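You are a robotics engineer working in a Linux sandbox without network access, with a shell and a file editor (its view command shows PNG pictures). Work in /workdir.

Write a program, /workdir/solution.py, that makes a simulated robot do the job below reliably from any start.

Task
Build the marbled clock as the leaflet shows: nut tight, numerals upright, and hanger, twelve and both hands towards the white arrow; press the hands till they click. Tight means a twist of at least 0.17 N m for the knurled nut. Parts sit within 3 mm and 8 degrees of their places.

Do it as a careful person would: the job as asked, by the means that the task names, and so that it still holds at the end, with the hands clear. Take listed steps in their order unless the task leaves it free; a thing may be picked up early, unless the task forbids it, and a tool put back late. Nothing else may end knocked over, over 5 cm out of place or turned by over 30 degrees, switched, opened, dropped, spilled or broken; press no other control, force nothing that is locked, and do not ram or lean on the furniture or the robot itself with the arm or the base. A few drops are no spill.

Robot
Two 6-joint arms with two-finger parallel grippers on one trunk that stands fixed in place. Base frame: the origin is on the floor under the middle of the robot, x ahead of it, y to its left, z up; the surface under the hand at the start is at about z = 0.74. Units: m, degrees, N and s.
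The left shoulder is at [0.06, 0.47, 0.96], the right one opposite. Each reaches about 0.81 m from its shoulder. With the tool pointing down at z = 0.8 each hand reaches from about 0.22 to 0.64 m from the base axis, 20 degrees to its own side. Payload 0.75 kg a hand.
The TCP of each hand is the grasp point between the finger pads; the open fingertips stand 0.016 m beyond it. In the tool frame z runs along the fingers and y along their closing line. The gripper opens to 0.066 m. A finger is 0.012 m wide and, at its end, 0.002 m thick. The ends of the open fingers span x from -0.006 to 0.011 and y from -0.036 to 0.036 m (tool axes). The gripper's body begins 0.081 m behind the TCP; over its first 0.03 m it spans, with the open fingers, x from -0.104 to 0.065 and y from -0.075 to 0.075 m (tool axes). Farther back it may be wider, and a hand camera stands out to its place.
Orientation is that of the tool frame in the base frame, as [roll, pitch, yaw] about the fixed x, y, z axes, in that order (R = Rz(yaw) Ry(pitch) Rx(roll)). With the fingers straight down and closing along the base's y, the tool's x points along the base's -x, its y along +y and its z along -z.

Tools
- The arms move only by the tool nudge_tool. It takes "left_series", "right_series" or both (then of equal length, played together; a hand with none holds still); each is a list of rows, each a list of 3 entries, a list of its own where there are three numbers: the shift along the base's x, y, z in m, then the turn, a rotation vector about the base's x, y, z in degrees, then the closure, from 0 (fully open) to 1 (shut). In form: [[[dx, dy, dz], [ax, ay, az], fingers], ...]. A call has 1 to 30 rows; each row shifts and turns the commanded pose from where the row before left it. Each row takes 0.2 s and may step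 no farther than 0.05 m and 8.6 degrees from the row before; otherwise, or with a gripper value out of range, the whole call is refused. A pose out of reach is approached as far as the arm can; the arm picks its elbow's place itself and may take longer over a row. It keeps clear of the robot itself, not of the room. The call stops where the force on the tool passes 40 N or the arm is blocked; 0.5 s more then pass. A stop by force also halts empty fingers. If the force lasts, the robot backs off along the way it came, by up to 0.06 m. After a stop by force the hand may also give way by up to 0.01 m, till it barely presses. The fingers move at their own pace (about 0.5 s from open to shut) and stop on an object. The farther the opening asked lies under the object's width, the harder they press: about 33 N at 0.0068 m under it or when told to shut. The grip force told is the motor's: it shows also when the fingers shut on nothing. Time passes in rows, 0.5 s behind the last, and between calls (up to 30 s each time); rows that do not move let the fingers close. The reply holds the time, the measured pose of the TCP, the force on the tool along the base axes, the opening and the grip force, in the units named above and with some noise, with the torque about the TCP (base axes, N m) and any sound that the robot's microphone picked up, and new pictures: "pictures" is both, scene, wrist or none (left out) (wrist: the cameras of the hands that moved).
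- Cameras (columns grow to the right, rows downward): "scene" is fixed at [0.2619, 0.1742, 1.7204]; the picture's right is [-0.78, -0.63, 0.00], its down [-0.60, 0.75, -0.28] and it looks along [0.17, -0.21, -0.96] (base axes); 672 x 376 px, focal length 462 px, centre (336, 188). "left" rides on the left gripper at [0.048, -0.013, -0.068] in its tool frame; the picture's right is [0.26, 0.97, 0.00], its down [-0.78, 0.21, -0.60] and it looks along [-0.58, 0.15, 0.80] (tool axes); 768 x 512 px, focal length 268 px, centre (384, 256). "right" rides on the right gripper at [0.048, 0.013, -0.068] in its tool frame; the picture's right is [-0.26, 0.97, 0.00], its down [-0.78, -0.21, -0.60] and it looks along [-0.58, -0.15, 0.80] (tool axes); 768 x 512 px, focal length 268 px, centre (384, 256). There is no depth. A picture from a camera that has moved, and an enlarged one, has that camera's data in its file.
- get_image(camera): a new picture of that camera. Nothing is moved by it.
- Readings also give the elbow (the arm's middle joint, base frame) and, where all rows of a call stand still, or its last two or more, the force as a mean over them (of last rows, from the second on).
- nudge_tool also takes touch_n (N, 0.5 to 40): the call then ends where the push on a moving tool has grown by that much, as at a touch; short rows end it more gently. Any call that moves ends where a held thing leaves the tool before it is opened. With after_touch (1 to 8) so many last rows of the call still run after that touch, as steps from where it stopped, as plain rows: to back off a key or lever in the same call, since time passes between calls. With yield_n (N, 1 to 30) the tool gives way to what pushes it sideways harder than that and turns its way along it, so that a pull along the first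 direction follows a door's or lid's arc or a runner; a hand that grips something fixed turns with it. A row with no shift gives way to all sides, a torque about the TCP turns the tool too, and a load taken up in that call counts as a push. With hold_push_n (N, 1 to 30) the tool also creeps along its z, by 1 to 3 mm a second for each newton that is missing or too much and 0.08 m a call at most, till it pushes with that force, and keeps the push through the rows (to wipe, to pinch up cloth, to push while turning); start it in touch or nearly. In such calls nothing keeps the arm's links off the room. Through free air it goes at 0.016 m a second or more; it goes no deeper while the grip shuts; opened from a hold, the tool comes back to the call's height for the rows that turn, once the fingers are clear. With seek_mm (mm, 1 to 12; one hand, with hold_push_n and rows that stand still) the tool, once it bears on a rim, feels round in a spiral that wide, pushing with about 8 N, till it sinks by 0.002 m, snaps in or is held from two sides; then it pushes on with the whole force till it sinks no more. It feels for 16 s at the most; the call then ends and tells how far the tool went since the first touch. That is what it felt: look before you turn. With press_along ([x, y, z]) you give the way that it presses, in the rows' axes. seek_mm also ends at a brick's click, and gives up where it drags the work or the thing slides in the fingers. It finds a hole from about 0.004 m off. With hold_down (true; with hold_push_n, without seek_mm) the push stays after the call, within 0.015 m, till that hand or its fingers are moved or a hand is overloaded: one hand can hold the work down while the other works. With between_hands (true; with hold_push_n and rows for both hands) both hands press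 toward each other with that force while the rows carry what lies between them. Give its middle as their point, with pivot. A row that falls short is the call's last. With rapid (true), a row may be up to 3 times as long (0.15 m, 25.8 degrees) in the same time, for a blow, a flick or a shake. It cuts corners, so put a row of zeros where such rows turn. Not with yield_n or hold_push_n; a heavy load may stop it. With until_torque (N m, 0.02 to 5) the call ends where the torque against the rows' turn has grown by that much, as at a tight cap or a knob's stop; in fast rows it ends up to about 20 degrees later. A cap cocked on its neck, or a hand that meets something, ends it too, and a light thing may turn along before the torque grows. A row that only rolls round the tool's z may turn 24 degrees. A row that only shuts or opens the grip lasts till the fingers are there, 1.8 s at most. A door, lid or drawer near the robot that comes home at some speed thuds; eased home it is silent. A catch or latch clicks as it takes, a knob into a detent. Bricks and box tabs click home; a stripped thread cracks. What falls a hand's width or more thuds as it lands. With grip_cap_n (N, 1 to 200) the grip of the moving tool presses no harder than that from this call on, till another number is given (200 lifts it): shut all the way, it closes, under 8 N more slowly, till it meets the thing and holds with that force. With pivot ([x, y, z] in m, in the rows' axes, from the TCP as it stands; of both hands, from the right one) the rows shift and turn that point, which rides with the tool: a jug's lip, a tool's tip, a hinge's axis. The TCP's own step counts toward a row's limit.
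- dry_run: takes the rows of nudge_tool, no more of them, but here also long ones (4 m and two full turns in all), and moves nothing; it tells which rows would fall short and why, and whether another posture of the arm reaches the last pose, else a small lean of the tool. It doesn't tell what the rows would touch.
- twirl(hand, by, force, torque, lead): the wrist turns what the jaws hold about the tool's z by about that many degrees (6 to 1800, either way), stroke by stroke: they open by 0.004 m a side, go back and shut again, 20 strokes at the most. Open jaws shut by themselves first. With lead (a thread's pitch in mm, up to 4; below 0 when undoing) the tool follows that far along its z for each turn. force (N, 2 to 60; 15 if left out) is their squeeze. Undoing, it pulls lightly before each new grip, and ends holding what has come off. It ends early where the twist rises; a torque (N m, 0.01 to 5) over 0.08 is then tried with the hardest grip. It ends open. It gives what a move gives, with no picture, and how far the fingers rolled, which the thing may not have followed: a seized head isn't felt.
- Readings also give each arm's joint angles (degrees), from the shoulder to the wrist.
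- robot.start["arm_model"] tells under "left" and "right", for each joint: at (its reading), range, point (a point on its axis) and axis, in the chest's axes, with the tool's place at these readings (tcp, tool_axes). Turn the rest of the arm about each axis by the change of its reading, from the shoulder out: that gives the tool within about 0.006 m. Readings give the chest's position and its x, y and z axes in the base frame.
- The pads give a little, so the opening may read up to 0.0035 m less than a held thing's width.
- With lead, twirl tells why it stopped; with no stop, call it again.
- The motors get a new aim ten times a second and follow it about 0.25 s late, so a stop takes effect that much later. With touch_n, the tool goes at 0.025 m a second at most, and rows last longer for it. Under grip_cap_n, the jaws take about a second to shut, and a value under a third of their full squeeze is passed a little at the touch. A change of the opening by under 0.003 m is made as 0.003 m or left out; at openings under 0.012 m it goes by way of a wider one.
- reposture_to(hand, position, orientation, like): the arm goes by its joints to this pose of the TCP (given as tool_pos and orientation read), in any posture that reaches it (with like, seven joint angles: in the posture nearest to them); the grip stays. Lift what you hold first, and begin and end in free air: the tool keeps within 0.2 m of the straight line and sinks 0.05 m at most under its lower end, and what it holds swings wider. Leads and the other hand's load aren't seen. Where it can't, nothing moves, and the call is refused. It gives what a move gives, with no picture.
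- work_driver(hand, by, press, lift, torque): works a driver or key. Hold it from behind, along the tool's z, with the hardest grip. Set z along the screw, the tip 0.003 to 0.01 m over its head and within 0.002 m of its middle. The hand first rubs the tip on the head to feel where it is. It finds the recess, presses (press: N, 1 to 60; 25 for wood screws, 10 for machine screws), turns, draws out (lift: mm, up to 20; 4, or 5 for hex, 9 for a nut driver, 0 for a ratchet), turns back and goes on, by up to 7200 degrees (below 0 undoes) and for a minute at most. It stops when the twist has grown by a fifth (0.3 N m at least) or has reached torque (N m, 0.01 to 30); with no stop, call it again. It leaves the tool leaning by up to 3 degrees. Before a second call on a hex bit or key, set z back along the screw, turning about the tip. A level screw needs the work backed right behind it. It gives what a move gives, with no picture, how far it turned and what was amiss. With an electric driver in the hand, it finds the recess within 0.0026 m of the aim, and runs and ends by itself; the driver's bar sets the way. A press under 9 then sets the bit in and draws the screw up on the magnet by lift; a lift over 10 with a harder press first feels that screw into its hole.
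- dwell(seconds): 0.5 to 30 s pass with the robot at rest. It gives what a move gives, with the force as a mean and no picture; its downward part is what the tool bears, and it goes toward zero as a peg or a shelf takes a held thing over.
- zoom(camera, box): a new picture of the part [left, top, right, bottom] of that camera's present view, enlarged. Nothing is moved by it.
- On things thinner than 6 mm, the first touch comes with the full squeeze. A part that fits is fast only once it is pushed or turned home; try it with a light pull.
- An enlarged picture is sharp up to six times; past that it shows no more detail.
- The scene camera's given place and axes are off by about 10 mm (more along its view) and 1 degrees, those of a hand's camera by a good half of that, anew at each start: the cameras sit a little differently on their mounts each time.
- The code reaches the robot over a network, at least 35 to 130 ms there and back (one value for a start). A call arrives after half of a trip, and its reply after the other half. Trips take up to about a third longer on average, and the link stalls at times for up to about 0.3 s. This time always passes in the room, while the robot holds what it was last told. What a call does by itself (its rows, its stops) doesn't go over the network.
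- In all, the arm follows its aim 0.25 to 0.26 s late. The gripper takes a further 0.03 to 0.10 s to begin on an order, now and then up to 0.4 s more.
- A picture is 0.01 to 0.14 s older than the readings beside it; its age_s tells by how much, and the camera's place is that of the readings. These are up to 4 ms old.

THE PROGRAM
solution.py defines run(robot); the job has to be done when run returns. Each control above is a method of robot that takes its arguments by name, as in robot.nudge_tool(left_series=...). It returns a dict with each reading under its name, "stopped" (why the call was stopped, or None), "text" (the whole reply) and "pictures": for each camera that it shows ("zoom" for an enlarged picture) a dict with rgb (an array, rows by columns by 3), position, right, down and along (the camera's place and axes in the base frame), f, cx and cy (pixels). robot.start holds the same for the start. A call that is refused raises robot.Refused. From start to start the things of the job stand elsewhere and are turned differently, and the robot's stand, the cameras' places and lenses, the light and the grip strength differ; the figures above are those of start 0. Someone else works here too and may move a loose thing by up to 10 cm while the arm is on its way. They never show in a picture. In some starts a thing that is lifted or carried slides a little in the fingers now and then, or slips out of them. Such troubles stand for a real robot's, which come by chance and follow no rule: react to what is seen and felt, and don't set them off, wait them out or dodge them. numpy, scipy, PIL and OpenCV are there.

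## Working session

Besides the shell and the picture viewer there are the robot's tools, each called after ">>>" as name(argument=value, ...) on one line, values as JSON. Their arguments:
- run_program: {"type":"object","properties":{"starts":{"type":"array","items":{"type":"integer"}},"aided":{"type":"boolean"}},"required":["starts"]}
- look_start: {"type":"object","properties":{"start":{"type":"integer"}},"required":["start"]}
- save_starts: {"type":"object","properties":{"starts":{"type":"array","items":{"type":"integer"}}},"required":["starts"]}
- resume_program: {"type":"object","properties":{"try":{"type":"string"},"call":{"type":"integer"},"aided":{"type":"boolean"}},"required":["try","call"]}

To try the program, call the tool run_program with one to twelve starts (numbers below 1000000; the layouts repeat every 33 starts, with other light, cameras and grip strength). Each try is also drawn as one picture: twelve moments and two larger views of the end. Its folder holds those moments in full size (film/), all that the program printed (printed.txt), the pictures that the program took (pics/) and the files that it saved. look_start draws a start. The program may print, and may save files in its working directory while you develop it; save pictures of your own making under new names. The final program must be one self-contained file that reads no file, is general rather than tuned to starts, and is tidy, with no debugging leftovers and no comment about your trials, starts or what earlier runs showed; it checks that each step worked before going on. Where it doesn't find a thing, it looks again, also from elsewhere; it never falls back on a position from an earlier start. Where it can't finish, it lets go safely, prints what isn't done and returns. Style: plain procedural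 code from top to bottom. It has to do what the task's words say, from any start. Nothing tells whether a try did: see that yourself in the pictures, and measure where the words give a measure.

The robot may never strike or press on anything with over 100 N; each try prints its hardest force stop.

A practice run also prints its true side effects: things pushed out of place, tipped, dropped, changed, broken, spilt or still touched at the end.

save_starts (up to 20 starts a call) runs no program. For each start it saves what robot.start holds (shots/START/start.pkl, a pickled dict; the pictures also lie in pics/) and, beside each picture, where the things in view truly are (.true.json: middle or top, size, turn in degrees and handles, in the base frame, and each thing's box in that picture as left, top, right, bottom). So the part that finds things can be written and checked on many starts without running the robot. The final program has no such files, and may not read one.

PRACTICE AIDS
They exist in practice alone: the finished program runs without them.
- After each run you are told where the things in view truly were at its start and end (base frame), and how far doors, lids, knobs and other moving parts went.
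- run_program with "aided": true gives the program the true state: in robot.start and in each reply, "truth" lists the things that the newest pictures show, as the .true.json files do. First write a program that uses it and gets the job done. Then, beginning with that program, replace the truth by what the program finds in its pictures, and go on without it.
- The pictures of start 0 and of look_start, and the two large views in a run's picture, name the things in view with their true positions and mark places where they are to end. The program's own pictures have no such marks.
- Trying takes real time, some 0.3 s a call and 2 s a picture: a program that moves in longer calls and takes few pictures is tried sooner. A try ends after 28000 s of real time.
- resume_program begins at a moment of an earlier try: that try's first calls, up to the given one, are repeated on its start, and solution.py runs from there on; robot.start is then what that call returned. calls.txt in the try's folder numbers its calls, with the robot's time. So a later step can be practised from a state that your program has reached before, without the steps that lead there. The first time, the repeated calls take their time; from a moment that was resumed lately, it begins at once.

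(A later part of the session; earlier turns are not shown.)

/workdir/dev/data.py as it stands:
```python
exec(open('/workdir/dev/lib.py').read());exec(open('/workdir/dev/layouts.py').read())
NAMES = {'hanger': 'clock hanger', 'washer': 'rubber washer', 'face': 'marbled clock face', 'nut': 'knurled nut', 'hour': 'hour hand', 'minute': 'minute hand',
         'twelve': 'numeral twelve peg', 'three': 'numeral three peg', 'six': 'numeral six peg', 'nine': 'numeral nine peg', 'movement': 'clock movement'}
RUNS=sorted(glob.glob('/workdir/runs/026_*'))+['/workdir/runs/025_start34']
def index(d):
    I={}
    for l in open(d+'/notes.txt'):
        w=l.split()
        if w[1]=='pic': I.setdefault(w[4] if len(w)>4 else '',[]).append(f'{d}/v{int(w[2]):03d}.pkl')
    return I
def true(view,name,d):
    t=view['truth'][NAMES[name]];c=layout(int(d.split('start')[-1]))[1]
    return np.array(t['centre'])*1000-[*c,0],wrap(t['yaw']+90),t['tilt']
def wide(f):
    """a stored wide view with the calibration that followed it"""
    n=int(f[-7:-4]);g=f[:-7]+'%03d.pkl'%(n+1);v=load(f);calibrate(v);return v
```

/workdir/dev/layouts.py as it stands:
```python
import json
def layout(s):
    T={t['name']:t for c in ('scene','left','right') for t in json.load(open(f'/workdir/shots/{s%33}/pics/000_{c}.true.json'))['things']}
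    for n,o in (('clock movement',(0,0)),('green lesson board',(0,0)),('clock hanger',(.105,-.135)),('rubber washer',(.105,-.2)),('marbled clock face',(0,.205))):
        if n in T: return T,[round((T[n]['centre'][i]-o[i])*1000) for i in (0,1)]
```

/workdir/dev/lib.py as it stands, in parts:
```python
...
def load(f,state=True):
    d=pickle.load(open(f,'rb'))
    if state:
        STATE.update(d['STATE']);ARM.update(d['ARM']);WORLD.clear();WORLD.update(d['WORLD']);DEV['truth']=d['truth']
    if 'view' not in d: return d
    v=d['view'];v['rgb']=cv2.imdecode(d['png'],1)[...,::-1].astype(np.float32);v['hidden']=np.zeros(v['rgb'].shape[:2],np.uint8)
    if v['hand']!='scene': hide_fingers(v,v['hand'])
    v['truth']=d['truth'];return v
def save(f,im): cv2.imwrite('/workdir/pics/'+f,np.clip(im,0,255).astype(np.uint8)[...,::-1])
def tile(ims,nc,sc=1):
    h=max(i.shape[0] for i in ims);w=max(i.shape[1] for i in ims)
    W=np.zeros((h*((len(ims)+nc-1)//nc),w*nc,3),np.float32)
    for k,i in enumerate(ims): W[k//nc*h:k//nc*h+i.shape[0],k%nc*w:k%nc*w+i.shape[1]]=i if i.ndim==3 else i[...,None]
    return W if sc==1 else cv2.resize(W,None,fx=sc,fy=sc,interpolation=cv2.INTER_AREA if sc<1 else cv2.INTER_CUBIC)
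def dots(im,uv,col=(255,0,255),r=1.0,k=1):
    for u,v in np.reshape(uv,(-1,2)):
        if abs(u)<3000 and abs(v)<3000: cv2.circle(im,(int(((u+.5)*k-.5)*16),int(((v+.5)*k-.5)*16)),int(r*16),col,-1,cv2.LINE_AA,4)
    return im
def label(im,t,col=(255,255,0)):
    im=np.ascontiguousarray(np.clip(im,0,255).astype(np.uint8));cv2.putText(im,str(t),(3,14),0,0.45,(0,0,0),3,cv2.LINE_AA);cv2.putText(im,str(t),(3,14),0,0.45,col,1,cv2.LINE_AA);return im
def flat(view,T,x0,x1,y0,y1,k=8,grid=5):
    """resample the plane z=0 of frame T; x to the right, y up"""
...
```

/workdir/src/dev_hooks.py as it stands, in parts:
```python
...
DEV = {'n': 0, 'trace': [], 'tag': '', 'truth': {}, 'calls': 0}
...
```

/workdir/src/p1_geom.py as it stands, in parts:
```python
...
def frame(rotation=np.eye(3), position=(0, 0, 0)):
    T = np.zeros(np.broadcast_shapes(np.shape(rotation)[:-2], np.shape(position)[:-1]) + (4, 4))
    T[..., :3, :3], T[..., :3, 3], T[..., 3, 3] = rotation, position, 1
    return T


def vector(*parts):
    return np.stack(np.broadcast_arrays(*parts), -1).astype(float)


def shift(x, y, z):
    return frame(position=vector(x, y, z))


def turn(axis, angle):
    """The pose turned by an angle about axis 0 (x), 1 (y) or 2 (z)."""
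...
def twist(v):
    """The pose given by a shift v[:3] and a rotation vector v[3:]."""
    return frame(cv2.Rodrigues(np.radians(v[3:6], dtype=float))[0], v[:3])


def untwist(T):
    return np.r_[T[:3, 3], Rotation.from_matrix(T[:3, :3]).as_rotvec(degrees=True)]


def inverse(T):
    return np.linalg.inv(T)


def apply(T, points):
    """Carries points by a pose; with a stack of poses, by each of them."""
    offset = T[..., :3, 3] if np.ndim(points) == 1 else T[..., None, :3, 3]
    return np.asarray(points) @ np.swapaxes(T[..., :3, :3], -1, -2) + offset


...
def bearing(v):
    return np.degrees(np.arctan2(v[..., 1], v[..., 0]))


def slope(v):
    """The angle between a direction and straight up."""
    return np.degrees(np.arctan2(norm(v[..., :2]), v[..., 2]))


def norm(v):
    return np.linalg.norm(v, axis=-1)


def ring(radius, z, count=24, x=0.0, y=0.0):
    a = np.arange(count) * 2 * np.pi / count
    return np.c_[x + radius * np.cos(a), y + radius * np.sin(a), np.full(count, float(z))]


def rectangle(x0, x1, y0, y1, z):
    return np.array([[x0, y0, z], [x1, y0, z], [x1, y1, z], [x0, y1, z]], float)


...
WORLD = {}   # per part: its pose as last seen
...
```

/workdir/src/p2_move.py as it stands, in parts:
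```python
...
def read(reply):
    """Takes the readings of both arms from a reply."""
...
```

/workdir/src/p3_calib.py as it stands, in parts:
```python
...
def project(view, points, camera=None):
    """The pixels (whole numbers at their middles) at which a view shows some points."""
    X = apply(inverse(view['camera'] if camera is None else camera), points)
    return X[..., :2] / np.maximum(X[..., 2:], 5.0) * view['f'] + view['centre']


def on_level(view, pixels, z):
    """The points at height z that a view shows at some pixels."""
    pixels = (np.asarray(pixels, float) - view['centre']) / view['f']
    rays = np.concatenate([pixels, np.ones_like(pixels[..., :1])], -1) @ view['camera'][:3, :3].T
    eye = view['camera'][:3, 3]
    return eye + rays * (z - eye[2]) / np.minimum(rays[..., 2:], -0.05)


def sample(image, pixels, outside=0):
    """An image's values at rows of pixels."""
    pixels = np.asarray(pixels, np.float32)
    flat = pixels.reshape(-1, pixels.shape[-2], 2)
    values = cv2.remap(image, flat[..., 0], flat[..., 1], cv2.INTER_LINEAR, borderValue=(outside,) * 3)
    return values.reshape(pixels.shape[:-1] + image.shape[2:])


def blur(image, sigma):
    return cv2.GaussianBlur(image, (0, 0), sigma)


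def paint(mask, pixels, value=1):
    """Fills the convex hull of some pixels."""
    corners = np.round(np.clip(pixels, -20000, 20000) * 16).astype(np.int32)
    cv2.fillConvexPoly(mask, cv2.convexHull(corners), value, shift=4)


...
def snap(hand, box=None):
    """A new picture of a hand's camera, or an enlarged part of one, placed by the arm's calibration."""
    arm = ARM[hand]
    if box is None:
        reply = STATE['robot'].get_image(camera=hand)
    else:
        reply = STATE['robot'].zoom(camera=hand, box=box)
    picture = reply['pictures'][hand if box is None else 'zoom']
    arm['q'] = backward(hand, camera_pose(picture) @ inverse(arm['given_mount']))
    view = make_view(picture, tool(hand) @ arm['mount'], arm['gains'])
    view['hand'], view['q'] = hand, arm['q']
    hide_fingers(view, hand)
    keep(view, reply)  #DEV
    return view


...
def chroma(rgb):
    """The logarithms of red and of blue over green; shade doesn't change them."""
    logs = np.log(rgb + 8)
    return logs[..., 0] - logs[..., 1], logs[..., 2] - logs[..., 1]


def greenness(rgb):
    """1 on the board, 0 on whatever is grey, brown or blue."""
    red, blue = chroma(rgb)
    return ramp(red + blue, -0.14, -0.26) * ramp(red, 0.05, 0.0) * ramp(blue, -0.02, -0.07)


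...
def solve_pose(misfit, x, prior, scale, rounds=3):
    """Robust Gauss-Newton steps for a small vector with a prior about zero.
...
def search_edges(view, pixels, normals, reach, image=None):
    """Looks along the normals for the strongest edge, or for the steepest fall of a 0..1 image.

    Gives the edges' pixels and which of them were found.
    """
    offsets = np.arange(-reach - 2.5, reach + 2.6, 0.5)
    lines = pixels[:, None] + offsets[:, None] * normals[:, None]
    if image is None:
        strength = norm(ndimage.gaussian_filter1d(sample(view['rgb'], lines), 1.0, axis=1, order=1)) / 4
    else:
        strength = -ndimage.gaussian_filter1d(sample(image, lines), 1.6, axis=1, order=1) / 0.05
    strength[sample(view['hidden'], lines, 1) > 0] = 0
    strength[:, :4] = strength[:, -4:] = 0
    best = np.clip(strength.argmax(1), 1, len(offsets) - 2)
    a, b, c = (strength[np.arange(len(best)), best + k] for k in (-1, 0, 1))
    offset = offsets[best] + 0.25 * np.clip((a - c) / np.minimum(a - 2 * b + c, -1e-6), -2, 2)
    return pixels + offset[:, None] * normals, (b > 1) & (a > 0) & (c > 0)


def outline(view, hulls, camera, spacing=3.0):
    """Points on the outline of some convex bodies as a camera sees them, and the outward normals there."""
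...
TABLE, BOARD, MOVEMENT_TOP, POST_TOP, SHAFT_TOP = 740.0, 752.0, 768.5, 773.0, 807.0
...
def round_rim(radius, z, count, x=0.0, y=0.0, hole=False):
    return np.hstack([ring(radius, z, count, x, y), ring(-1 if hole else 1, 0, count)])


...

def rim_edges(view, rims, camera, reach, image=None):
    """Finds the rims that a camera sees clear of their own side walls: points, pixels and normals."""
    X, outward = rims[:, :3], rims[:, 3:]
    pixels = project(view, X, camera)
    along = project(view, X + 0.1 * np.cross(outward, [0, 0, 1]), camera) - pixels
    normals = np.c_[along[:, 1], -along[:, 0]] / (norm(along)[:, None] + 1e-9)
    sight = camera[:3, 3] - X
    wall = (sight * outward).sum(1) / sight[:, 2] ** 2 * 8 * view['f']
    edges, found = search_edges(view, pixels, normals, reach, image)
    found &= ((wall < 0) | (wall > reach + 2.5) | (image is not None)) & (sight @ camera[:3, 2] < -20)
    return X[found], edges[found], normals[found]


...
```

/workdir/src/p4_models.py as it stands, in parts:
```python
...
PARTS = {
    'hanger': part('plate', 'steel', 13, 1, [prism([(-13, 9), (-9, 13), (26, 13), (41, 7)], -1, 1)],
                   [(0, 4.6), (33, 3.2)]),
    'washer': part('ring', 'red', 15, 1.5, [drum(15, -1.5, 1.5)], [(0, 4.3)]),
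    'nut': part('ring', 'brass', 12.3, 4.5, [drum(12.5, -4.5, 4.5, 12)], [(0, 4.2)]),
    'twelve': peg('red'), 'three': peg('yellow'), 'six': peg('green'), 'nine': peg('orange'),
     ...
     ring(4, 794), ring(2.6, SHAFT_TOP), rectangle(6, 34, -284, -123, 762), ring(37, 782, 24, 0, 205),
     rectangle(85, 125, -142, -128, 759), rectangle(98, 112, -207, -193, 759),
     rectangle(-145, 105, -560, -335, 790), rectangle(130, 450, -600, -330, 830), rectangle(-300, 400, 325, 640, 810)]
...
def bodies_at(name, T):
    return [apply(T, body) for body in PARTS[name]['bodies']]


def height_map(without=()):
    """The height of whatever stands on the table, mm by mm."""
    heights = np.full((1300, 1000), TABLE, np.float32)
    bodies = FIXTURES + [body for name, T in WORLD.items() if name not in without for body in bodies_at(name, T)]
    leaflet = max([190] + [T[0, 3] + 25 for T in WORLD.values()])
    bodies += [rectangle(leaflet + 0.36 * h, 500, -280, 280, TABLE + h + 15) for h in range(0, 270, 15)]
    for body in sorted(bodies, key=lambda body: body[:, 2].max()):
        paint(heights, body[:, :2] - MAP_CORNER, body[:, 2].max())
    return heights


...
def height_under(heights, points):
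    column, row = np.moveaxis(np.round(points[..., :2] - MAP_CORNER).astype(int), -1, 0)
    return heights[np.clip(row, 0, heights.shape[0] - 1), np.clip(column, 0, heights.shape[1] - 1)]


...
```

View /workdir/pics/a.png

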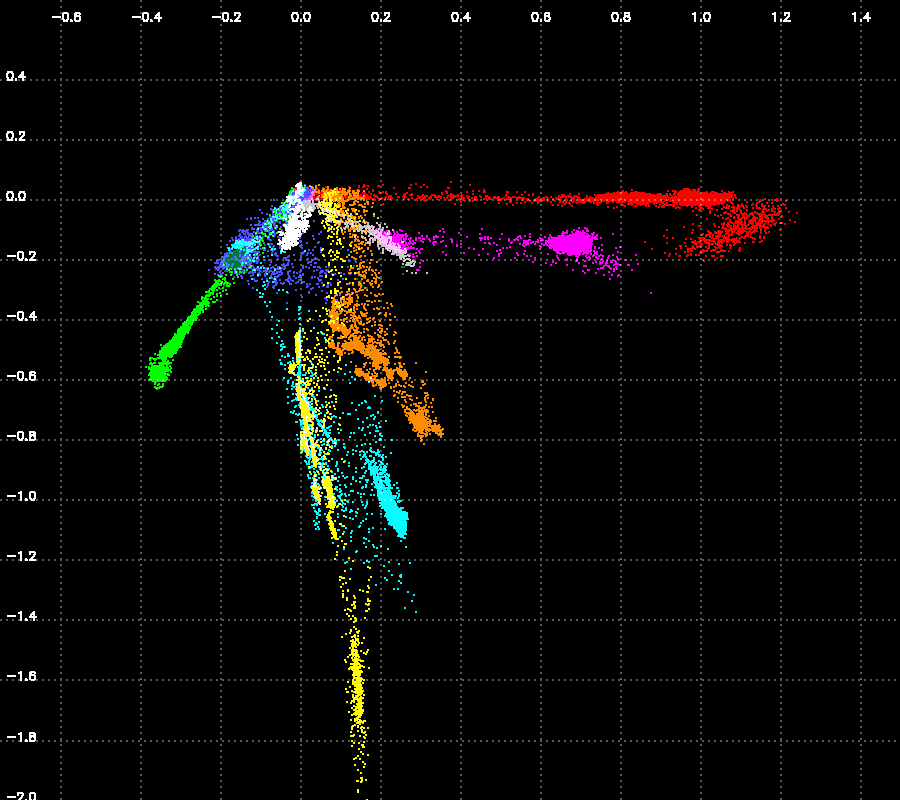

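```bash
cd /workdir && cat > src/p5_see.py <<'EOF'


# ---------------------------------------------------------------- seeing the small parts

# Per colour: the range of its hue (the bearing of its chroma) and its least strength.
HUES = {'red': (-25, 15, 0.5), 'green': (-135, -108, 0.4), 'yellow': (-102, -62, 0.36), 'orange': (-98, -58, 0.3),
        'brass': (-108, -62, 0.4), 'wood': (-60, -42, 0.35)}
ARROW = np.array([[91, -14, BOARD], [91, 14, BOARD], [121, 0, BOARD]])


def hue_mask(rgb, colour):
    tint = vector(*chroma(rgb))
    low, high, least = HUES[colour]
    mask = (bearing(tint) > low) & (bearing(tint) < high) & (norm(tint) > least)
    return mask | (rgb[..., :2].min(-1) > 250) if colour == 'brass' else mask


def grey_mask(view, rgb, colour):
    """Where a view is grey, and lighter or darker than the board or the table about it."""
    red, blue = chroma(rgb)
    grey = (red > -0.085) & (red < 0.09) & (blue > -0.2) & (blue < 0.16) & (view['hidden'] == 0)
    x, y, _ = np.moveaxis(on_level(view, vector(*np.indices(grey.shape)[::-1]), BOARD), -1, 0)
    on_board = (abs(x) < 159.5) & (abs(y) < 299.5)
    table = ~on_board & grey & (x > -195) & (x < 230) & (abs(y) < 330)
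    light, green = rgb[..., 1], on_board & (greenness(rgb) > 0.5)
    board_light = np.percentile(light[green], 70) if green.sum() > 500 else 150
    sigma = 20 * view['f'] / (view['camera'][2, 3] - BOARD) / 8
    around = [cv2.resize(blur(np.float32(a[::8, ::8]), sigma), grey.shape[::-1]) for a in (light * table, table)]
    table_light = (around[0] + 0.01 * board_light) / (around[1] + 0.008)
    if colour == 'black':
        return grey & np.where(on_board, light < board_light, light < 0.6 * table_light)
    least = board_light * (0.5 if colour == 'steel' else 0.9)
    return grey & np.where(on_board, light > least, light > np.minimum(1.1 * table_light, 250))


def colour_mask(view, name):
    """1 where a view has a part's colour, 0 where it hasn't, and a half where that can't be told."""
    rgb, colour = blur(view['rgb'], 0.8), PARTS[name]['colour']
    mask = hue_mask(rgb, colour) if colour in HUES else grey_mask(view, rgb, colour)
    unknown = view['hidden'].copy()
    if colour in ('white', 'steel', 'brass') and not view['held']:
        paint(unknown, project(view, ARROW))
    mask = ndimage.binary_fill_holes(mask & (unknown == 0))
    return np.where(unknown > 0, 0.5, mask).astype(np.float32)


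def pixels_per_mm(view, point):
    return view['f'] / apply(inverse(view['camera']), point)[2]


def face_rims(name, eye):
    """The edges of the flat side that a part turns to an eye, which is given in the part's frame."""
    part = PARTS[name]
    z = np.sign(eye[2]) * part['half']
    rims = [round_rim(radius, z, 16, x, hole=True) for x, radius in part['holes']]
    if part['kind'] != 'plate':
        rims.append(round_rim(part['radius'] - (0.8 if part['kind'] == 'peg' and z > 0 else 0), z, 48))
    return np.vstack(rims) if abs(eye[2]) > 0.3 * norm(eye) else np.zeros((0, 6))


def part_edges(view, name, T, reach, mask=None):
    """Finds a part's edges within so many mm of a pose: by its outline in a mask, or else all of them by contrast.

    Gives the points in the part's frame, the edges' pixels, their normals and which were found.
    """
    camera, bodies = inverse(T) @ view['camera'], PARTS[name]['bodies']
    scale = pixels_per_mm(view, T[:3, 3])
    points, normals = outline(view, bodies, camera, scale)
    if PARTS[name]['kind'] == 'peg':
        points, normals = points[points[:, 2] > -4.51], normals[points[:, 2] > -4.51]
    rims = face_rims(name, camera[:3, 3])
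    if mask is None and len(rims):
        points, normals = np.vstack([points, rims[:, :3]]), np.vstack([normals, rim_normals(view, rims, camera)])
    pixels = project(view, points, camera)
    seen = sample(view['hidden'] if mask is None else np.uint8(mask == 0.5), pixels[None], 1)[0] == 0
    if seen.sum() < 8:
        return points[:0], pixels[:0], normals[:0], seen[:0]
    edges, found = search_edges(view, pixels[seen], normals[seen], max(reach * scale, 1.5), mask)
    return points[seen], edges, normals[seen], found


def fit_part(name, views, guess, spread, reaches, masks=None, start=None):
    """Lays a part's edges over those in some views. Gives its pose and the share of edges that agree."""
    prior = np.diag(1 / np.asarray(spread, float) ** 2)
    v = np.zeros(6) if start is None else untwist(inverse(guess) @ start)
    scales = [pixels_per_mm(view, guess[:3, 3]) for view in views]
    if min(scales) < 0:
        return guess, 0.0
    for reach in reaches:
        matches = [part_edges(view, name, guess @ twist(v), reach, mask)
                   for view, mask in zip(views, masks or [None] * len(views))]

        def misfit(v):
            T = guess @ twist(v)
            return np.concatenate([((project(view, apply(T, points)) - edges) * normals).sum(1)[found] / scale
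                                   for view, scale, (points, edges, normals, found) in zip(views, scales, matches)])

        v, _ = solve_pose(misfit, v, prior, reach / 3, 2)
    count = sum(len(match[0]) for match in matches)
    return guess @ twist(v), (abs(misfit(v)) < reaches[-1] / 2).sum() / max(count, 30 * len(views))


def gap_under(name, T, heights):
    """How far a part is from resting on what is under it."""
    points = np.vstack(bodies_at(name, T))
    return (points[:, 2] - height_under(heights, points)).min()


def attitudes(name):
    """Ways in which a part might lie, but for turns that keep its outline."""
    kind = PARTS[name]['kind']
    if kind == 'plate':
        return turn(2, np.arange(0, 360, 6.0))
    if kind == 'pointer':
        return np.vstack([turn(2, np.arange(0, 360, 5.0)) @ turn(1, 8 * abs(np.sin(np.radians(roll)))) @ turn(0, roll)
                          for roll in range(0, 360, 45)])
    return np.vstack([[np.eye(4)]] + [turn(2, np.arange(0, 360, 20.0)) @ turn(1, tilt) for tilt in (25, 45, 65, 88)])


def stem_seen(views, T):
    """The share of wood colour where a peg's stem would show."""
    shares = []
    for view in views:
        points = apply(T, rectangle(-2, 2, -2, 2, -10))
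        shares.append(hue_mask(sample(view['rgb'], project(view, points)[None]), 'wood').mean())
    return np.mean(shares)


def search_part(name, views, around):
    """Finds how a part lies near a place, in views from two sides. None if it isn't there."""
    part, heights = PARTS[name], height_map(WORLD, narrow=True)
    masks = [colour_mask(view, name) for view in views]

    def softened(sigma):
        return [blur(mask, sigma * pixels_per_mm(view, around)) for view, mask in zip(views, masks)]

    def cover(images, points):
        return sum(sample(image, project(view, points)) for view, image in zip(views, images)) / len(views)

    steps = np.arange(-24, 25, 1.0)
    grid = around * [1, 1, 0] + vector(steps[:, None, None], steps[:, None], np.arange(742, 795, 1.0))
    core = grid.reshape(-1, 3)[cover(softened(0.55 * part['radius']), grid).argmax()]
    centre = [14, 0, 0] if part['kind'] == 'plate' else [0, 0, 0]
    guesses = shift(*core) @ attitudes(name) @ shift(*-np.array(centre))
    bodies = part['bodies'][:1] if part['kind'] == 'peg' else part['bodies']
    skin = [body[::max(1, len(body) // 24)] * 0.85 + body.mean(0) * 0.15 for body in bodies]
    scores = sum(cover(softened(1.0), apply(guesses, points)).mean(-1) for points in skin)
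    tries = []
    for _ in range(6):
        guess = guesses[scores.argmax()]
        scores[norm((guesses - guess)[:, :3, :3].reshape(-1, 9)) < 0.9] = -1
        T, share = fit_part(name, views, guess, [8, 8, 8, 20, 20, 20], (5, 3, 2, 1), masks)
        for T in [T, T @ turn(0, 180)] if part['kind'] == 'peg' else [T]:
            wood = stem_seen(views, T) if part['kind'] == 'peg' and abs(T[2, 2]) < 0.6 else 0
            tries.append((share - 0.04 * max(abs(gap_under(name, T, heights)) - 1.5, 0) + 0.2 * wood, T))
    score, T = max(tries, key=lambda entry: entry[0])
    T, share = fit_part(name, views, T, [2, 2, 2, 8, 8, 8], (0.8, 0.5, 0.4))
    note('search', name, T[:3, 3], 'tilt', slope(T[:3, 2]), 'score', score, 'share', share, 'gap', gap_under(name, T, heights))  #DEV
    return T if score > 0.55 and share > 0.45 else None
EOF
python3 - <<'EOF'
s=open('/workdir/src/p3_calib.py').read()
s=s.replace('''def rim_edges(view, rims, camera, reach, image=None):
    """Finds the rims that a camera sees clear of their own side walls: points, pixels and normals."""
    X, outward = rims[:, :3], rims[:, 3:]
    pixels = project(view, X, camera)
    along = project(view, X + 0.1 * np.cross(outward, [0, 0, 1]), camera) - pixels
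    normals = np.c_[along[:, 1], -along[:, 0]] / (norm(along)[:, None] + 1e-9)
''','''def rim_normals(view, rims, camera):
    ahead = rims[:, :3] + 0.1 * np.cross(rims[:, 3:], [0, 0, 1])
    along = project(view, ahead, camera) - project(view, rims[:, :3], camera)
    return np.c_[along[:, 1], -along[:, 0]] / (norm(along)[:, None] + 1e-9)


def rim_edges(view, rims, camera, reach, image=None):
    """Finds the rims that a camera sees clear of their own side walls: points, pixels and normals."""
    X, outward = rims[:, :3], rims[:, 3:]
    pixels, normals = project(view, X, camera), rim_normals(view, rims, camera)
''')
s=s.replace('''    strength[sample(view['hidden'], lines, 1) > 0] = 0
''','''    strength *= 1 - 0.3 * (offsets / offsets[0]) ** 2
    strength[sample(view['hidden'], lines, 1) > 0] = 0
''')
s=s.replace("view['hand'], view['q'] = hand, arm['q']","view.update(hand=hand, q=arm['q'], held=arm['holds'])")
open('/workdir/src/p3_calib.py','w').write(s)
s=open('/workdir/src/p4_models.py').read()
s=s.replace("def height_map(without=()):","def height_map(without=(), narrow=False):")
s=s.replace("rectangle(85, 125, -142, -128, 759), rectangle(98, 112, -207, -193, 759)","rectangle(85, 125, -142, -128, 760), rectangle(98, 112, -207, -193, 760)")
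s=s.replace("    bodies += [rectangle(leaflet","    bodies += [] if narrow else [rectangle(leaflet")
open('/workdir/src/p4_models.py','w').write(s)
s=open('/workdir/dev/lib.py').read()
s=s.replace("v['truth']=d['truth'];return v","v['truth']=d['truth'];v.setdefault('held',None);return v")
s+='''
def draw(view,name,T,size=200,mm=None,mask=None):
    """crop about a part with its model's edges"""
    k=pixels_per_mm(view,T[:3,3]);mm=mm or (70 if PARTS[name]['kind'] in('plate','pointer') else 42)
    c=project(view,apply(T,np.vstack(PARTS[name]['bodies']).max(0)/2+np.vstack(PARTS[name]['bodies']).min(0)/2));z=size/(mm*k)
    M=np.array([[z,0,size/2-z*c[0]],[0,z,size/2-z*c[1]]])
    src=view['rgb'] if mask is None else view['rgb']*(.4+.6*mask[...,None])
    im=np.ascontiguousarray(cv2.warpAffine(blur(src,max(.01,.4/z)),M,(size,size)).astype(np.uint8))
    cam=inverse(T)@view['camera'];P=np.vstack([outline(view,PARTS[name]['bodies'],cam,1.5*k)[0],face_rims(name,cam[:3,3])[::2,:3]])
    dots(im,project(view,P,cam)*z+M[:,2],(255,0,255),.7)
    dots(im,project(view,np.array([[6,0,PARTS[name]['half']]]),cam)*z+M[:,2],(0,0,255),2)
    return im
'''
open('/workdir/dev/lib.py','w').write(s)
EOF
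cat > dev/t_search.py <<'EOF'
exec(open('/workdir/dev/data.py').read())
names=sys.argv[1].split(',') if len(sys.argv)>1 else ['hanger','washer','nut','twelve','three','six','nine','hour','minute']
ims=[];R=[];OUT={}
def note(*a): R.append(a)
for d in RUNS[:-1]:
    I=index(d)
    for n in names:
        V=[load(f) for f in I['zoom_'+n]];p,yaw,tilt=true(V[1],n,d);t=time.time()
        T=search_part(n,V,p+np.r_[np.random.uniform(-6,6,2),0]);a=R[-1];OUT[d,n]=T
        b=np.vstack(PARTS[n]['bodies']);c=(b.max(0)+b.min(0))/2
        e=apply(T,c)-p if T is not None else np.zeros(3)
        bad=T is None or abs(a[4]-tilt)>6 and n!='nut' or abs(e).max()>2.5
        if bad or tilt>3 or a[6]<.75 or a[8]<.6 or '-v' in sys.argv:
            print(d[-2:],n,'err',e,'tilt %.0f/%.0f score %.2f share %.2f gap %.1f t %.1f'%(a[4],tilt,a[6],a[8],a[10],time.time()-t),'BAD' if bad else '')
            if T is None: T=shift(*a[2])
            ims+=[label(draw(v,n,T,170,mask=colour_mask(v,n)),d[-2:]) for v in V]
pickle.dump(OUT,open('/tmp/fits.pkl','wb'))
save('a.png',tile(ims[:64],8))
EOF
python3 dev/t_search.py
```

```text
35 hanger err [0.22 0.1  1.  ] tilt 5/0 score 0.73 share 0.63 gap 7.7 t 0.3 
35 nut err [0. 0. 0.] tilt 48/0 score 0.65 share 0.37 gap -5.4 t 0.3 BAD
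35 twelve err [0.71 1.97 2.08] tilt 51/0 score 0.95 share 0.46 gap 1.3 t 0.3 BAD
35 three err [0. 0. 0.] tilt 52/0 score 0.71 share 0.41 gap 1.5 t 0.3 BAD
35 hour err [0. 0. 0.] tilt 18/0 score 0.64 share 0.33 gap -1.7 t 0.3 BAD
35 minute err [0. 0. 0.] tilt 163/180 score 0.77 share 0.44 gap -2.1 t 0.3 BAD
38 hanger err [0.1  0.   0.45] tilt 5/0 score 0.74 share 0.73 gap 7.2 t 0.2 
38 washer err [ 0.29 -0.2   0.96] tilt 0/0 score 0.75 share 0.94 gap 8.4 t 0.3 
38 nut err [ 0.01 -0.3   1.97] tilt 43/0 score 0.65 share 0.47 gap -5.7 t 0.3 
38 twelve err [0.71 2.07 2.11] tilt 50/0 score 0.94 share 0.46 gap 1.4 t 0.3 BAD
38 three err [0. 0. 0.] tilt 60/180 score 0.74 share 0.28 gap -5.4 t 0.3 BAD
38 six err [0. 0. 0.] tilt 51/0 score 0.82 share 0.45 gap 0.9 t 0.3 BAD
38 nine err [ 0.14 -0.48  0.47] tilt 42/42 score 0.99 share 0.82 gap 0.8 t 0.2 
38 hour err [0. 0. 0.] tilt 3/0 score 0.48 share 0.69 gap -1.0 t 0.3 BAD
38 minute err [1.68 0.05 0.49] tilt 4/0 score 0.65 share 0.60 gap -0.6 t 0.3 
39 hanger err [0.35 0.07 0.91] tilt 5/0 score 0.73 share 0.61 gap 7.6 t 0.2 
39 nut err [0. 0. 0.] tilt 133/0 score 0.61 share 0.31 gap -6.5 t 0.3 BAD
39 twelve err [1.97 0.06 2.53] tilt 50/0 score 0.85 share 0.55 gap 1.9 t 0.2 BAD
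39 three err [0. 0. 0.] tilt 54/0 score 0.83 share 0.43 gap 0.7 t 0.3 BAD
39 nine err [ 1.89 -0.72  2.29] tilt 46/0 score 0.81 share 0.46 gap 2.1 t 0.2 BAD
39 hour err [0.08 2.12 1.15] tilt 90/90 score 0.84 share 0.70 gap 0.8 t 0.3 
39 minute err [-1.84 -0.74  0.13] tilt 2/0 score 0.76 share 0.55 gap -0.6 t 0.3 
40 hanger err [0.25 0.14 0.77] tilt 5/0 score 0.71 share 0.65 gap 7.5 t 0.2 
40 nut err [0.18 0.08 1.11] tilt 45/0 score 0.66 share 0.45 gap -6.7 t 0.3 
40 twelve err [-2.7   0.38  5.32] tilt 131/0 score 0.87 share 0.53 gap 0.7 t 0.2 BAD
40 six err [0. 0. 0.] tilt 128/0 score 0.80 share 0.32 gap 1.1 t 0.2 BAD
40 nine err [-0.42 -0.04  1.51] tilt 5/0 score 0.92 share 0.57 gap 1.3 t 0.2 
40 hour err [0. 0. 0.] tilt 19/0 score 0.68 share 0.36 gap -1.0 t 0.3 BAD
40 minute err [0. 0. 0.] tilt 77/90 score 0.74 share 0.43 gap -0.0 t 0.3 BAD
42 hanger err [0.34 0.05 1.09] tilt 5/0 score 0.73 share 0.64 gap 7.6 t 0.2 
42 washer err [ 0.27 -0.2   0.96] tilt 0/0 score 0.74 share 0.96 gap 8.4 t 0.3 
42 nut err [ 0.7  -0.   -0.15] tilt 50/50 score 0.80 share 0.94 gap -0.4 t 0.2 
42 twelve err [2.03 0.71 2.58] tilt 49/0 score 0.82 share 0.50 gap 2.0 t 0.2 BAD
42 three err [0. 0. 0.] tilt 74/180 score 0.77 share 0.26 gap -3.9 t 0.2 BAD
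42 six err [ 0.57 -1.96  1.32] tilt 49/0 score 0.84 share 0.45 gap 0.8 t 0.2 BAD
42 nine err [0. 0. 0.] tilt 59/0 score 0.88 share 0.44 gap 1.5 t 0.3 BAD
42 hour err [0. 0. 0.] tilt 18/0 score 0.66 share 0.38 gap -2.0 t 0.2 BAD
42 minute err [ 1.8  -1.42  0.93] tilt 2/0 score 0.85 share 0.53 gap -0.7 t 0.3 
44 hanger err [ 0.34 -0.03  1.53] tilt 5/0 score 0.69 share 0.53 gap 8.1 t 0.2 
44 washer err [-0.18 -0.23  2.51] tilt 2/0 score 0.70 share 0.75 gap 9.4 t 0.3 BAD
44 twelve err [1.19 2.32 2.09] tilt 48/0 score 0.88 share 0.53 gap 1.6 t 0.2 BAD
44 three err [-0.45  0.59  1.42] tilt 90/90 score 1.10 share 0.81 gap 0.9 t 0.2 
44 six err [0. 0. 0.] tilt 50/0 score 0.82 share 0.44 gap 2.0 t 0.2 BAD
44 hour err [0. 0. 0.] tilt 23/0 score 0.65 share 0.29 gap -1.5 t 0.2 BAD
44 minute err [0. 0. 0.] tilt 2/0 score 0.74 share 0.42 gap 0.4 t 0.2 BAD
46 hanger err [ 0.37 -0.05  0.92] tilt 5/0 score 0.73 share 0.75 gap 7.6 t 0.2 
46 washer err [ 0.25 -0.28  1.32] tilt 1/0 score 0.74 share 0.94 gap 8.7 t 0.2 
46 nut err [0. 0. 0.] tilt 47/0 score 0.62 share 0.42 gap -7.0 t 0.3 BAD
46 twelve err [0. 0. 0.] tilt 146/180 score 0.82 share 0.27 gap -1.2 t 0.2 BAD
46 three err [0. 0. 0.] tilt 50/0 score 0.84 share 0.41 gap 1.4 t 0.2 BAD
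46 six err [0. 0. 0.] tilt 131/0 score 0.84 share 0.40 gap 0.9 t 0.2 BAD
46 nine err [-0.63 -2.28  5.59] tilt 130/0 score 0.81 share 0.63 gap 0.9 t 0.2 BAD
46 hour err [0. 0. 0.] tilt 16/0 score 0.60 share 0.31 gap -1.9 t 0.2 BAD
49 hanger err [ 0.24 -0.21  1.05] tilt 5/0 score 0.72 share 0.66 gap 7.6 t 0.2 
49 washer err [ 0.32 -0.09  0.83] tilt 0/0 score 0.74 share 0.97 gap 8.2 t 0.2 
49 nut err [0. 0. 0.] tilt 47/0 score 0.66 share 0.40 gap -5.8 t 0.2 BAD
49 twelve err [0. 0. 0.] tilt 54/0 score 0.76 share 0.41 gap 0.2 t 0.2 BAD
49 three err [0. 0. 0.] tilt 50/0 score 0.77 share 0.43 gap 1.9 t 0.2 BAD
49 six err [0. 0. 0.] tilt 129/0 score 0.80 share 0.45 gap -0.8 t 0.2 BAD
49 nine err [ 0.18 -0.06 -0.01] tilt 42/42 score 0.98 share 0.92 gap 0.2 t 0.2 
49 hour err [1.34 1.44 0.97] tilt 4/0 score 0.63 share 0.70 gap -0.8 t 0.2 
49 minute err [ 1.67 -1.2   0.9 ] tilt 3/0 score 0.87 share 0.54 gap -0.2 t 0.2 
53 hanger err [ 0.26 -0.11  0.59] tilt 4/0 score 0.73 share 0.66 gap 7.4 t 0.2 
53 washer err [-0.04  0.06  2.26] tilt 1/0 score 0.72 share 0.94 gap 9.4 t 0.2 
53 nut err [0. 0. 0.] tilt 132/0 score 0.71 share 0.36 gap -4.4 t 0.3 BAD
53 twelve err [ 1.07 -1.31  2.81] tilt 51/0 score 0.84 share 0.48 gap 2.1 t 0.2 BAD
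53 three err [ 1.49 -1.12  2.05] tilt 44/0 score 0.82 share 0.53 gap 2.0 t 0.2 BAD
53 six err [-0.58  0.83  1.29] tilt 90/90 score 0.92 share 0.81 gap 1.8 t 0.2 
53 hour err [ 0.86  2.01 -0.49] tilt 177/180 score 0.71 share 0.53 gap -0.2 t 0.2 
53 minute err [-2.13 -0.09  0.16] tilt 2/0 score 0.70 share 0.54 gap -0.6 t 0.2 
55 hanger err [-0.04  0.09  1.68] tilt 6/0 score 0.70 share 0.59 gap 8.1 t 0.2 
55 washer err [ 0.19 -0.19  1.29] tilt 1/0 score 0.74 share 0.92 gap 8.6 t 0.3 
55 nut err [0. 0. 0.] tilt 135/0 score 0.63 share 0.35 gap -6.1 t 0.3 BAD
55 twelve err [2.33 0.69 1.88] tilt 53/0 score 0.93 share 0.53 gap 0.9 t 0.2 BAD
55 six err [0. 0. 0.] tilt 10/0 score 0.92 share 0.41 gap -0.3 t 0.3 BAD
55 nine err [ 1.99 -1.46  2.34] tilt 46/0 score 0.81 share 0.46 gap 2.1 t 0.2 BAD
55 hour err [0.79 1.77 0.03] tilt 90/90 score 0.87 share 0.52 gap -1.5 t 0.2 
60 hanger err [-0.49  0.4   2.36] tilt 6/0 score 0.57 share 0.49 gap 8.9 t 0.2 
60 nut err [0. 0. 0.] tilt 45/0 score 0.66 share 0.42 gap -5.7 t 0.3 BAD
60 twelve err [0.14 1.81 3.19] tilt 54/0 score 0.86 share 0.50 gap 2.1 t 0.2 BAD
60 three err [0. 0. 0.] tilt 51/0 score 0.83 share 0.40 gap 1.1 t 0.2 BAD
60 six err [0. 0. 0.] tilt 45/0 score 0.86 share 0.42 gap 1.2 t 0.2 BAD
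60 nine err [1.34 0.64 1.95] tilt 49/0 score 0.85 share 0.53 gap 1.4 t 0.2 BAD
60 hour err [0. 0. 0.] tilt 15/0 score 0.66 share 0.41 gap -2.1 t 0.2 BAD
60 minute err [-2.05 -0.88  0.71] tilt 2/0 score 0.78 share 0.46 gap -0.8 t 0.3 
64 hanger err [0.25 0.15 0.82] tilt 4/0 score 0.72 share 0.59 gap 7.6 t 0.2 
64 washer err [ 0.25 -0.13  1.18] tilt 0/0 score 0.74 share 0.94 gap 8.7 t 0.3 
64 nut err [ 0.47  0.15 -0.09] tilt 90/90 score 0.80 share 0.89 gap -0.5 t 0.3 
64 twelve err [2.39 0.08 1.21] tilt 46/0 score 0.86 share 0.47 gap 0.9 t 0.2 BAD
64 three err [2.1  0.73 1.88] tilt 46/0 score 0.86 share 0.51 gap 1.6 t 0.2 BAD
64 six err [1.4  1.72 1.43] tilt 46/0 score 0.85 share 0.50 gap 1.2 t 0.3 BAD
64 nine err [2.16 0.53 2.16] tilt 48/0 score 0.84 share 0.50 gap 1.7 t 0.3 BAD
64 hour err [1.67 0.76 0.76] tilt 2/0 score 0.60 share 0.67 gap -0.2 t 0.3 
64 minute err [0. 0. 0.] tilt 18/0 score 0.71 share 0.36 gap -0.8 t 0.3 BAD
```

View /workdir/pics/a.png

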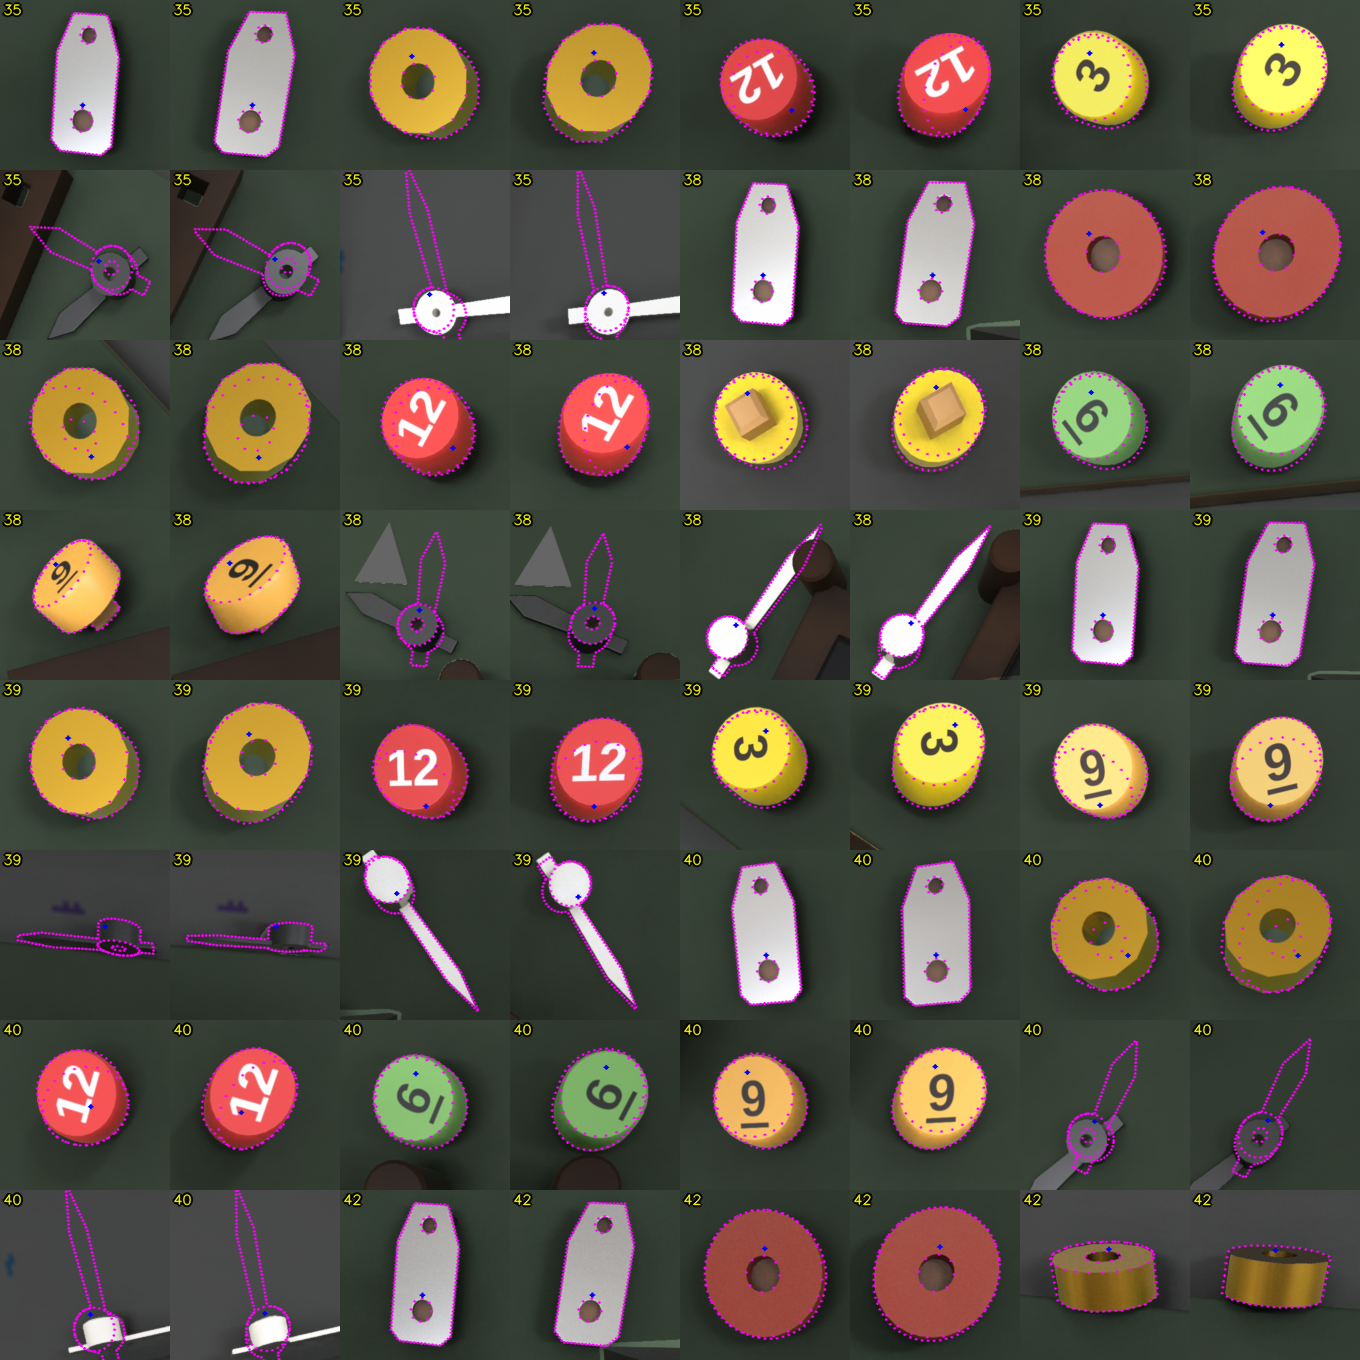

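```bash
cd /workdir && python3 - <<'EOF'
s=open('/workdir/src/p5_see.py').read()
a=s.index("    tries = []\n")
s=s[:a]+'''    scores[0] += part['kind'] in ('ring', 'peg')
    tries = []
    for _ in range(7):
        guess = guesses[scores.argmax()]
        scores[norm((guesses - guess)[:, :3, :3].reshape(-1, 9)) < 0.9] = -1
        rough, outline_share = fit_part(name, views, guess, [8, 8, 8, 3, 3, 6], (5, 3, 1.5), masks)
        for T in [rough, rough @ turn(0, 180)] if part['kind'] == 'peg' else [rough]:
            T, share = fit_part(name, views, T, [2, 2, 2, 8, 8, 8], (1.5, 1.0, 0.6, 0.4))
            wood = stem_seen(views, T) if part['kind'] == 'peg' and abs(T[2, 2]) < 0.6 else 0
            afloat = max(abs(gap_under(name, T, heights)) - 1.5, 0)
            tries.append((share + 0.4 * outline_share + 0.2 * wood - 0.04 * afloat, share, outline_share, T))
    score, share, outline_share, T = max(tries, key=lambda entry: entry[0])
    note('search', name, T[:3, 3], 'tilt', slope(T[:3, 2]), 'outline', outline_share, 'share', share, 'gap', gap_under(name, T, heights), T)  #DEV
    return T if score > 0.75 and share > 0.45 else None
'''
s=s.replace("    points = np.vstack(bodies_at(name, T))\n    return (points","    points = np.vstack(bodies_at(name, T) + [T[:3, 3] - [0, 0, PARTS[name]['half']]])\n    return (points")
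s=s.replace("least = board_light * (0.5 if colour == 'steel' else 0.9)","least = 0.55 * board_light")
s=s.replace("'brass': (-108, -62, 0.4)","'brass': (-112, -62, 0.36)")
open('/workdir/src/p5_see.py','w').write(s)
s=open('/workdir/dev/t_search.py').read()
s=s.replace("if T is None: T=shift(*a[2])","T=a[11]").replace("a[6]<.75 or a[8]<.6","a[6]<.6 or a[8]<.55").replace("score %.2f","outl %.2f").replace("bad or tilt>3 or","bad or")
open('/workdir/dev/t_search.py','w').write(s)
EOF
cat > /tmp/t.py <<'EOF'
exec(open('/workdir/dev/data.py').read())
ims=[]
for n,ids,z in (('hanger',range(5,17),1),('hour',range(41,51),-2),('minute',range(51,59),-3.5)):
    V=[load('runs/012_start0/v%03d.pkl'%i) for i in ids];V=[v for v in V if v['f']>400]
    p,yaw,_=true(V[-1],n,'start0');T=shift(*(p-{'hanger':14,'hour':11.4,'minute':21}.get(n,0)*turn(2,yaw)[:3,0]))@turn(2,yaw)
    T,sh=fit_part(n,V,T,[3,3,.2,.1,.1,5],(3,2,1,.6,.4));print(n,len(V),T[:3,3],sh,inverse(T)[:3]@np.r_[p,1])
    F=[flat(v,T@shift(0,0,z),-18,64,-15,15,14,0).astype(float) for v in V]
    im=np.median(F,0).astype(np.uint8);im=np.ascontiguousarray(im)
    for x in range(-15,65,5): im[::4,(x+18)*14]=(0,255,255);cv2.putText(im,str(x),((x+18)*14+1,10),0,.4,(255,255,0))
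    for y in range(-10,15,5): im[(15-y)*14,::4]=(0,255,255)
    for b in PARTS[n]['bodies']: dots(im,np.c_[(b[:,0]+18)*14,(15-b[:,1])*14]-.5,(255,0,0),2)
    for x,r in PARTS[n]['holes']: b=ring(r,0,12,x);dots(im,np.c_[(b[:,0]+18)*14,(15-b[:,1])*14]-.5,(255,0,0),2)
    ims.append(im)
save('a.png',tile(ims,1))
EOF
python3 /tmp/t.py
```

```text
Traceback (most recent call last):
  File "/tmp/t.py", line 5, in <module>
    p,yaw,_=true(V[-1],n,'start0');T=shift(*(p-{'hanger':14,'hour':11.4,'minute':21}.get(n,0)*turn(2,yaw)[:3,0]))@turn(2,yaw)
            ~~~~^^^^^^^^^^^^^^^^^^
  File "<string>", line 12, in true
KeyError: 'clock hanger'
```

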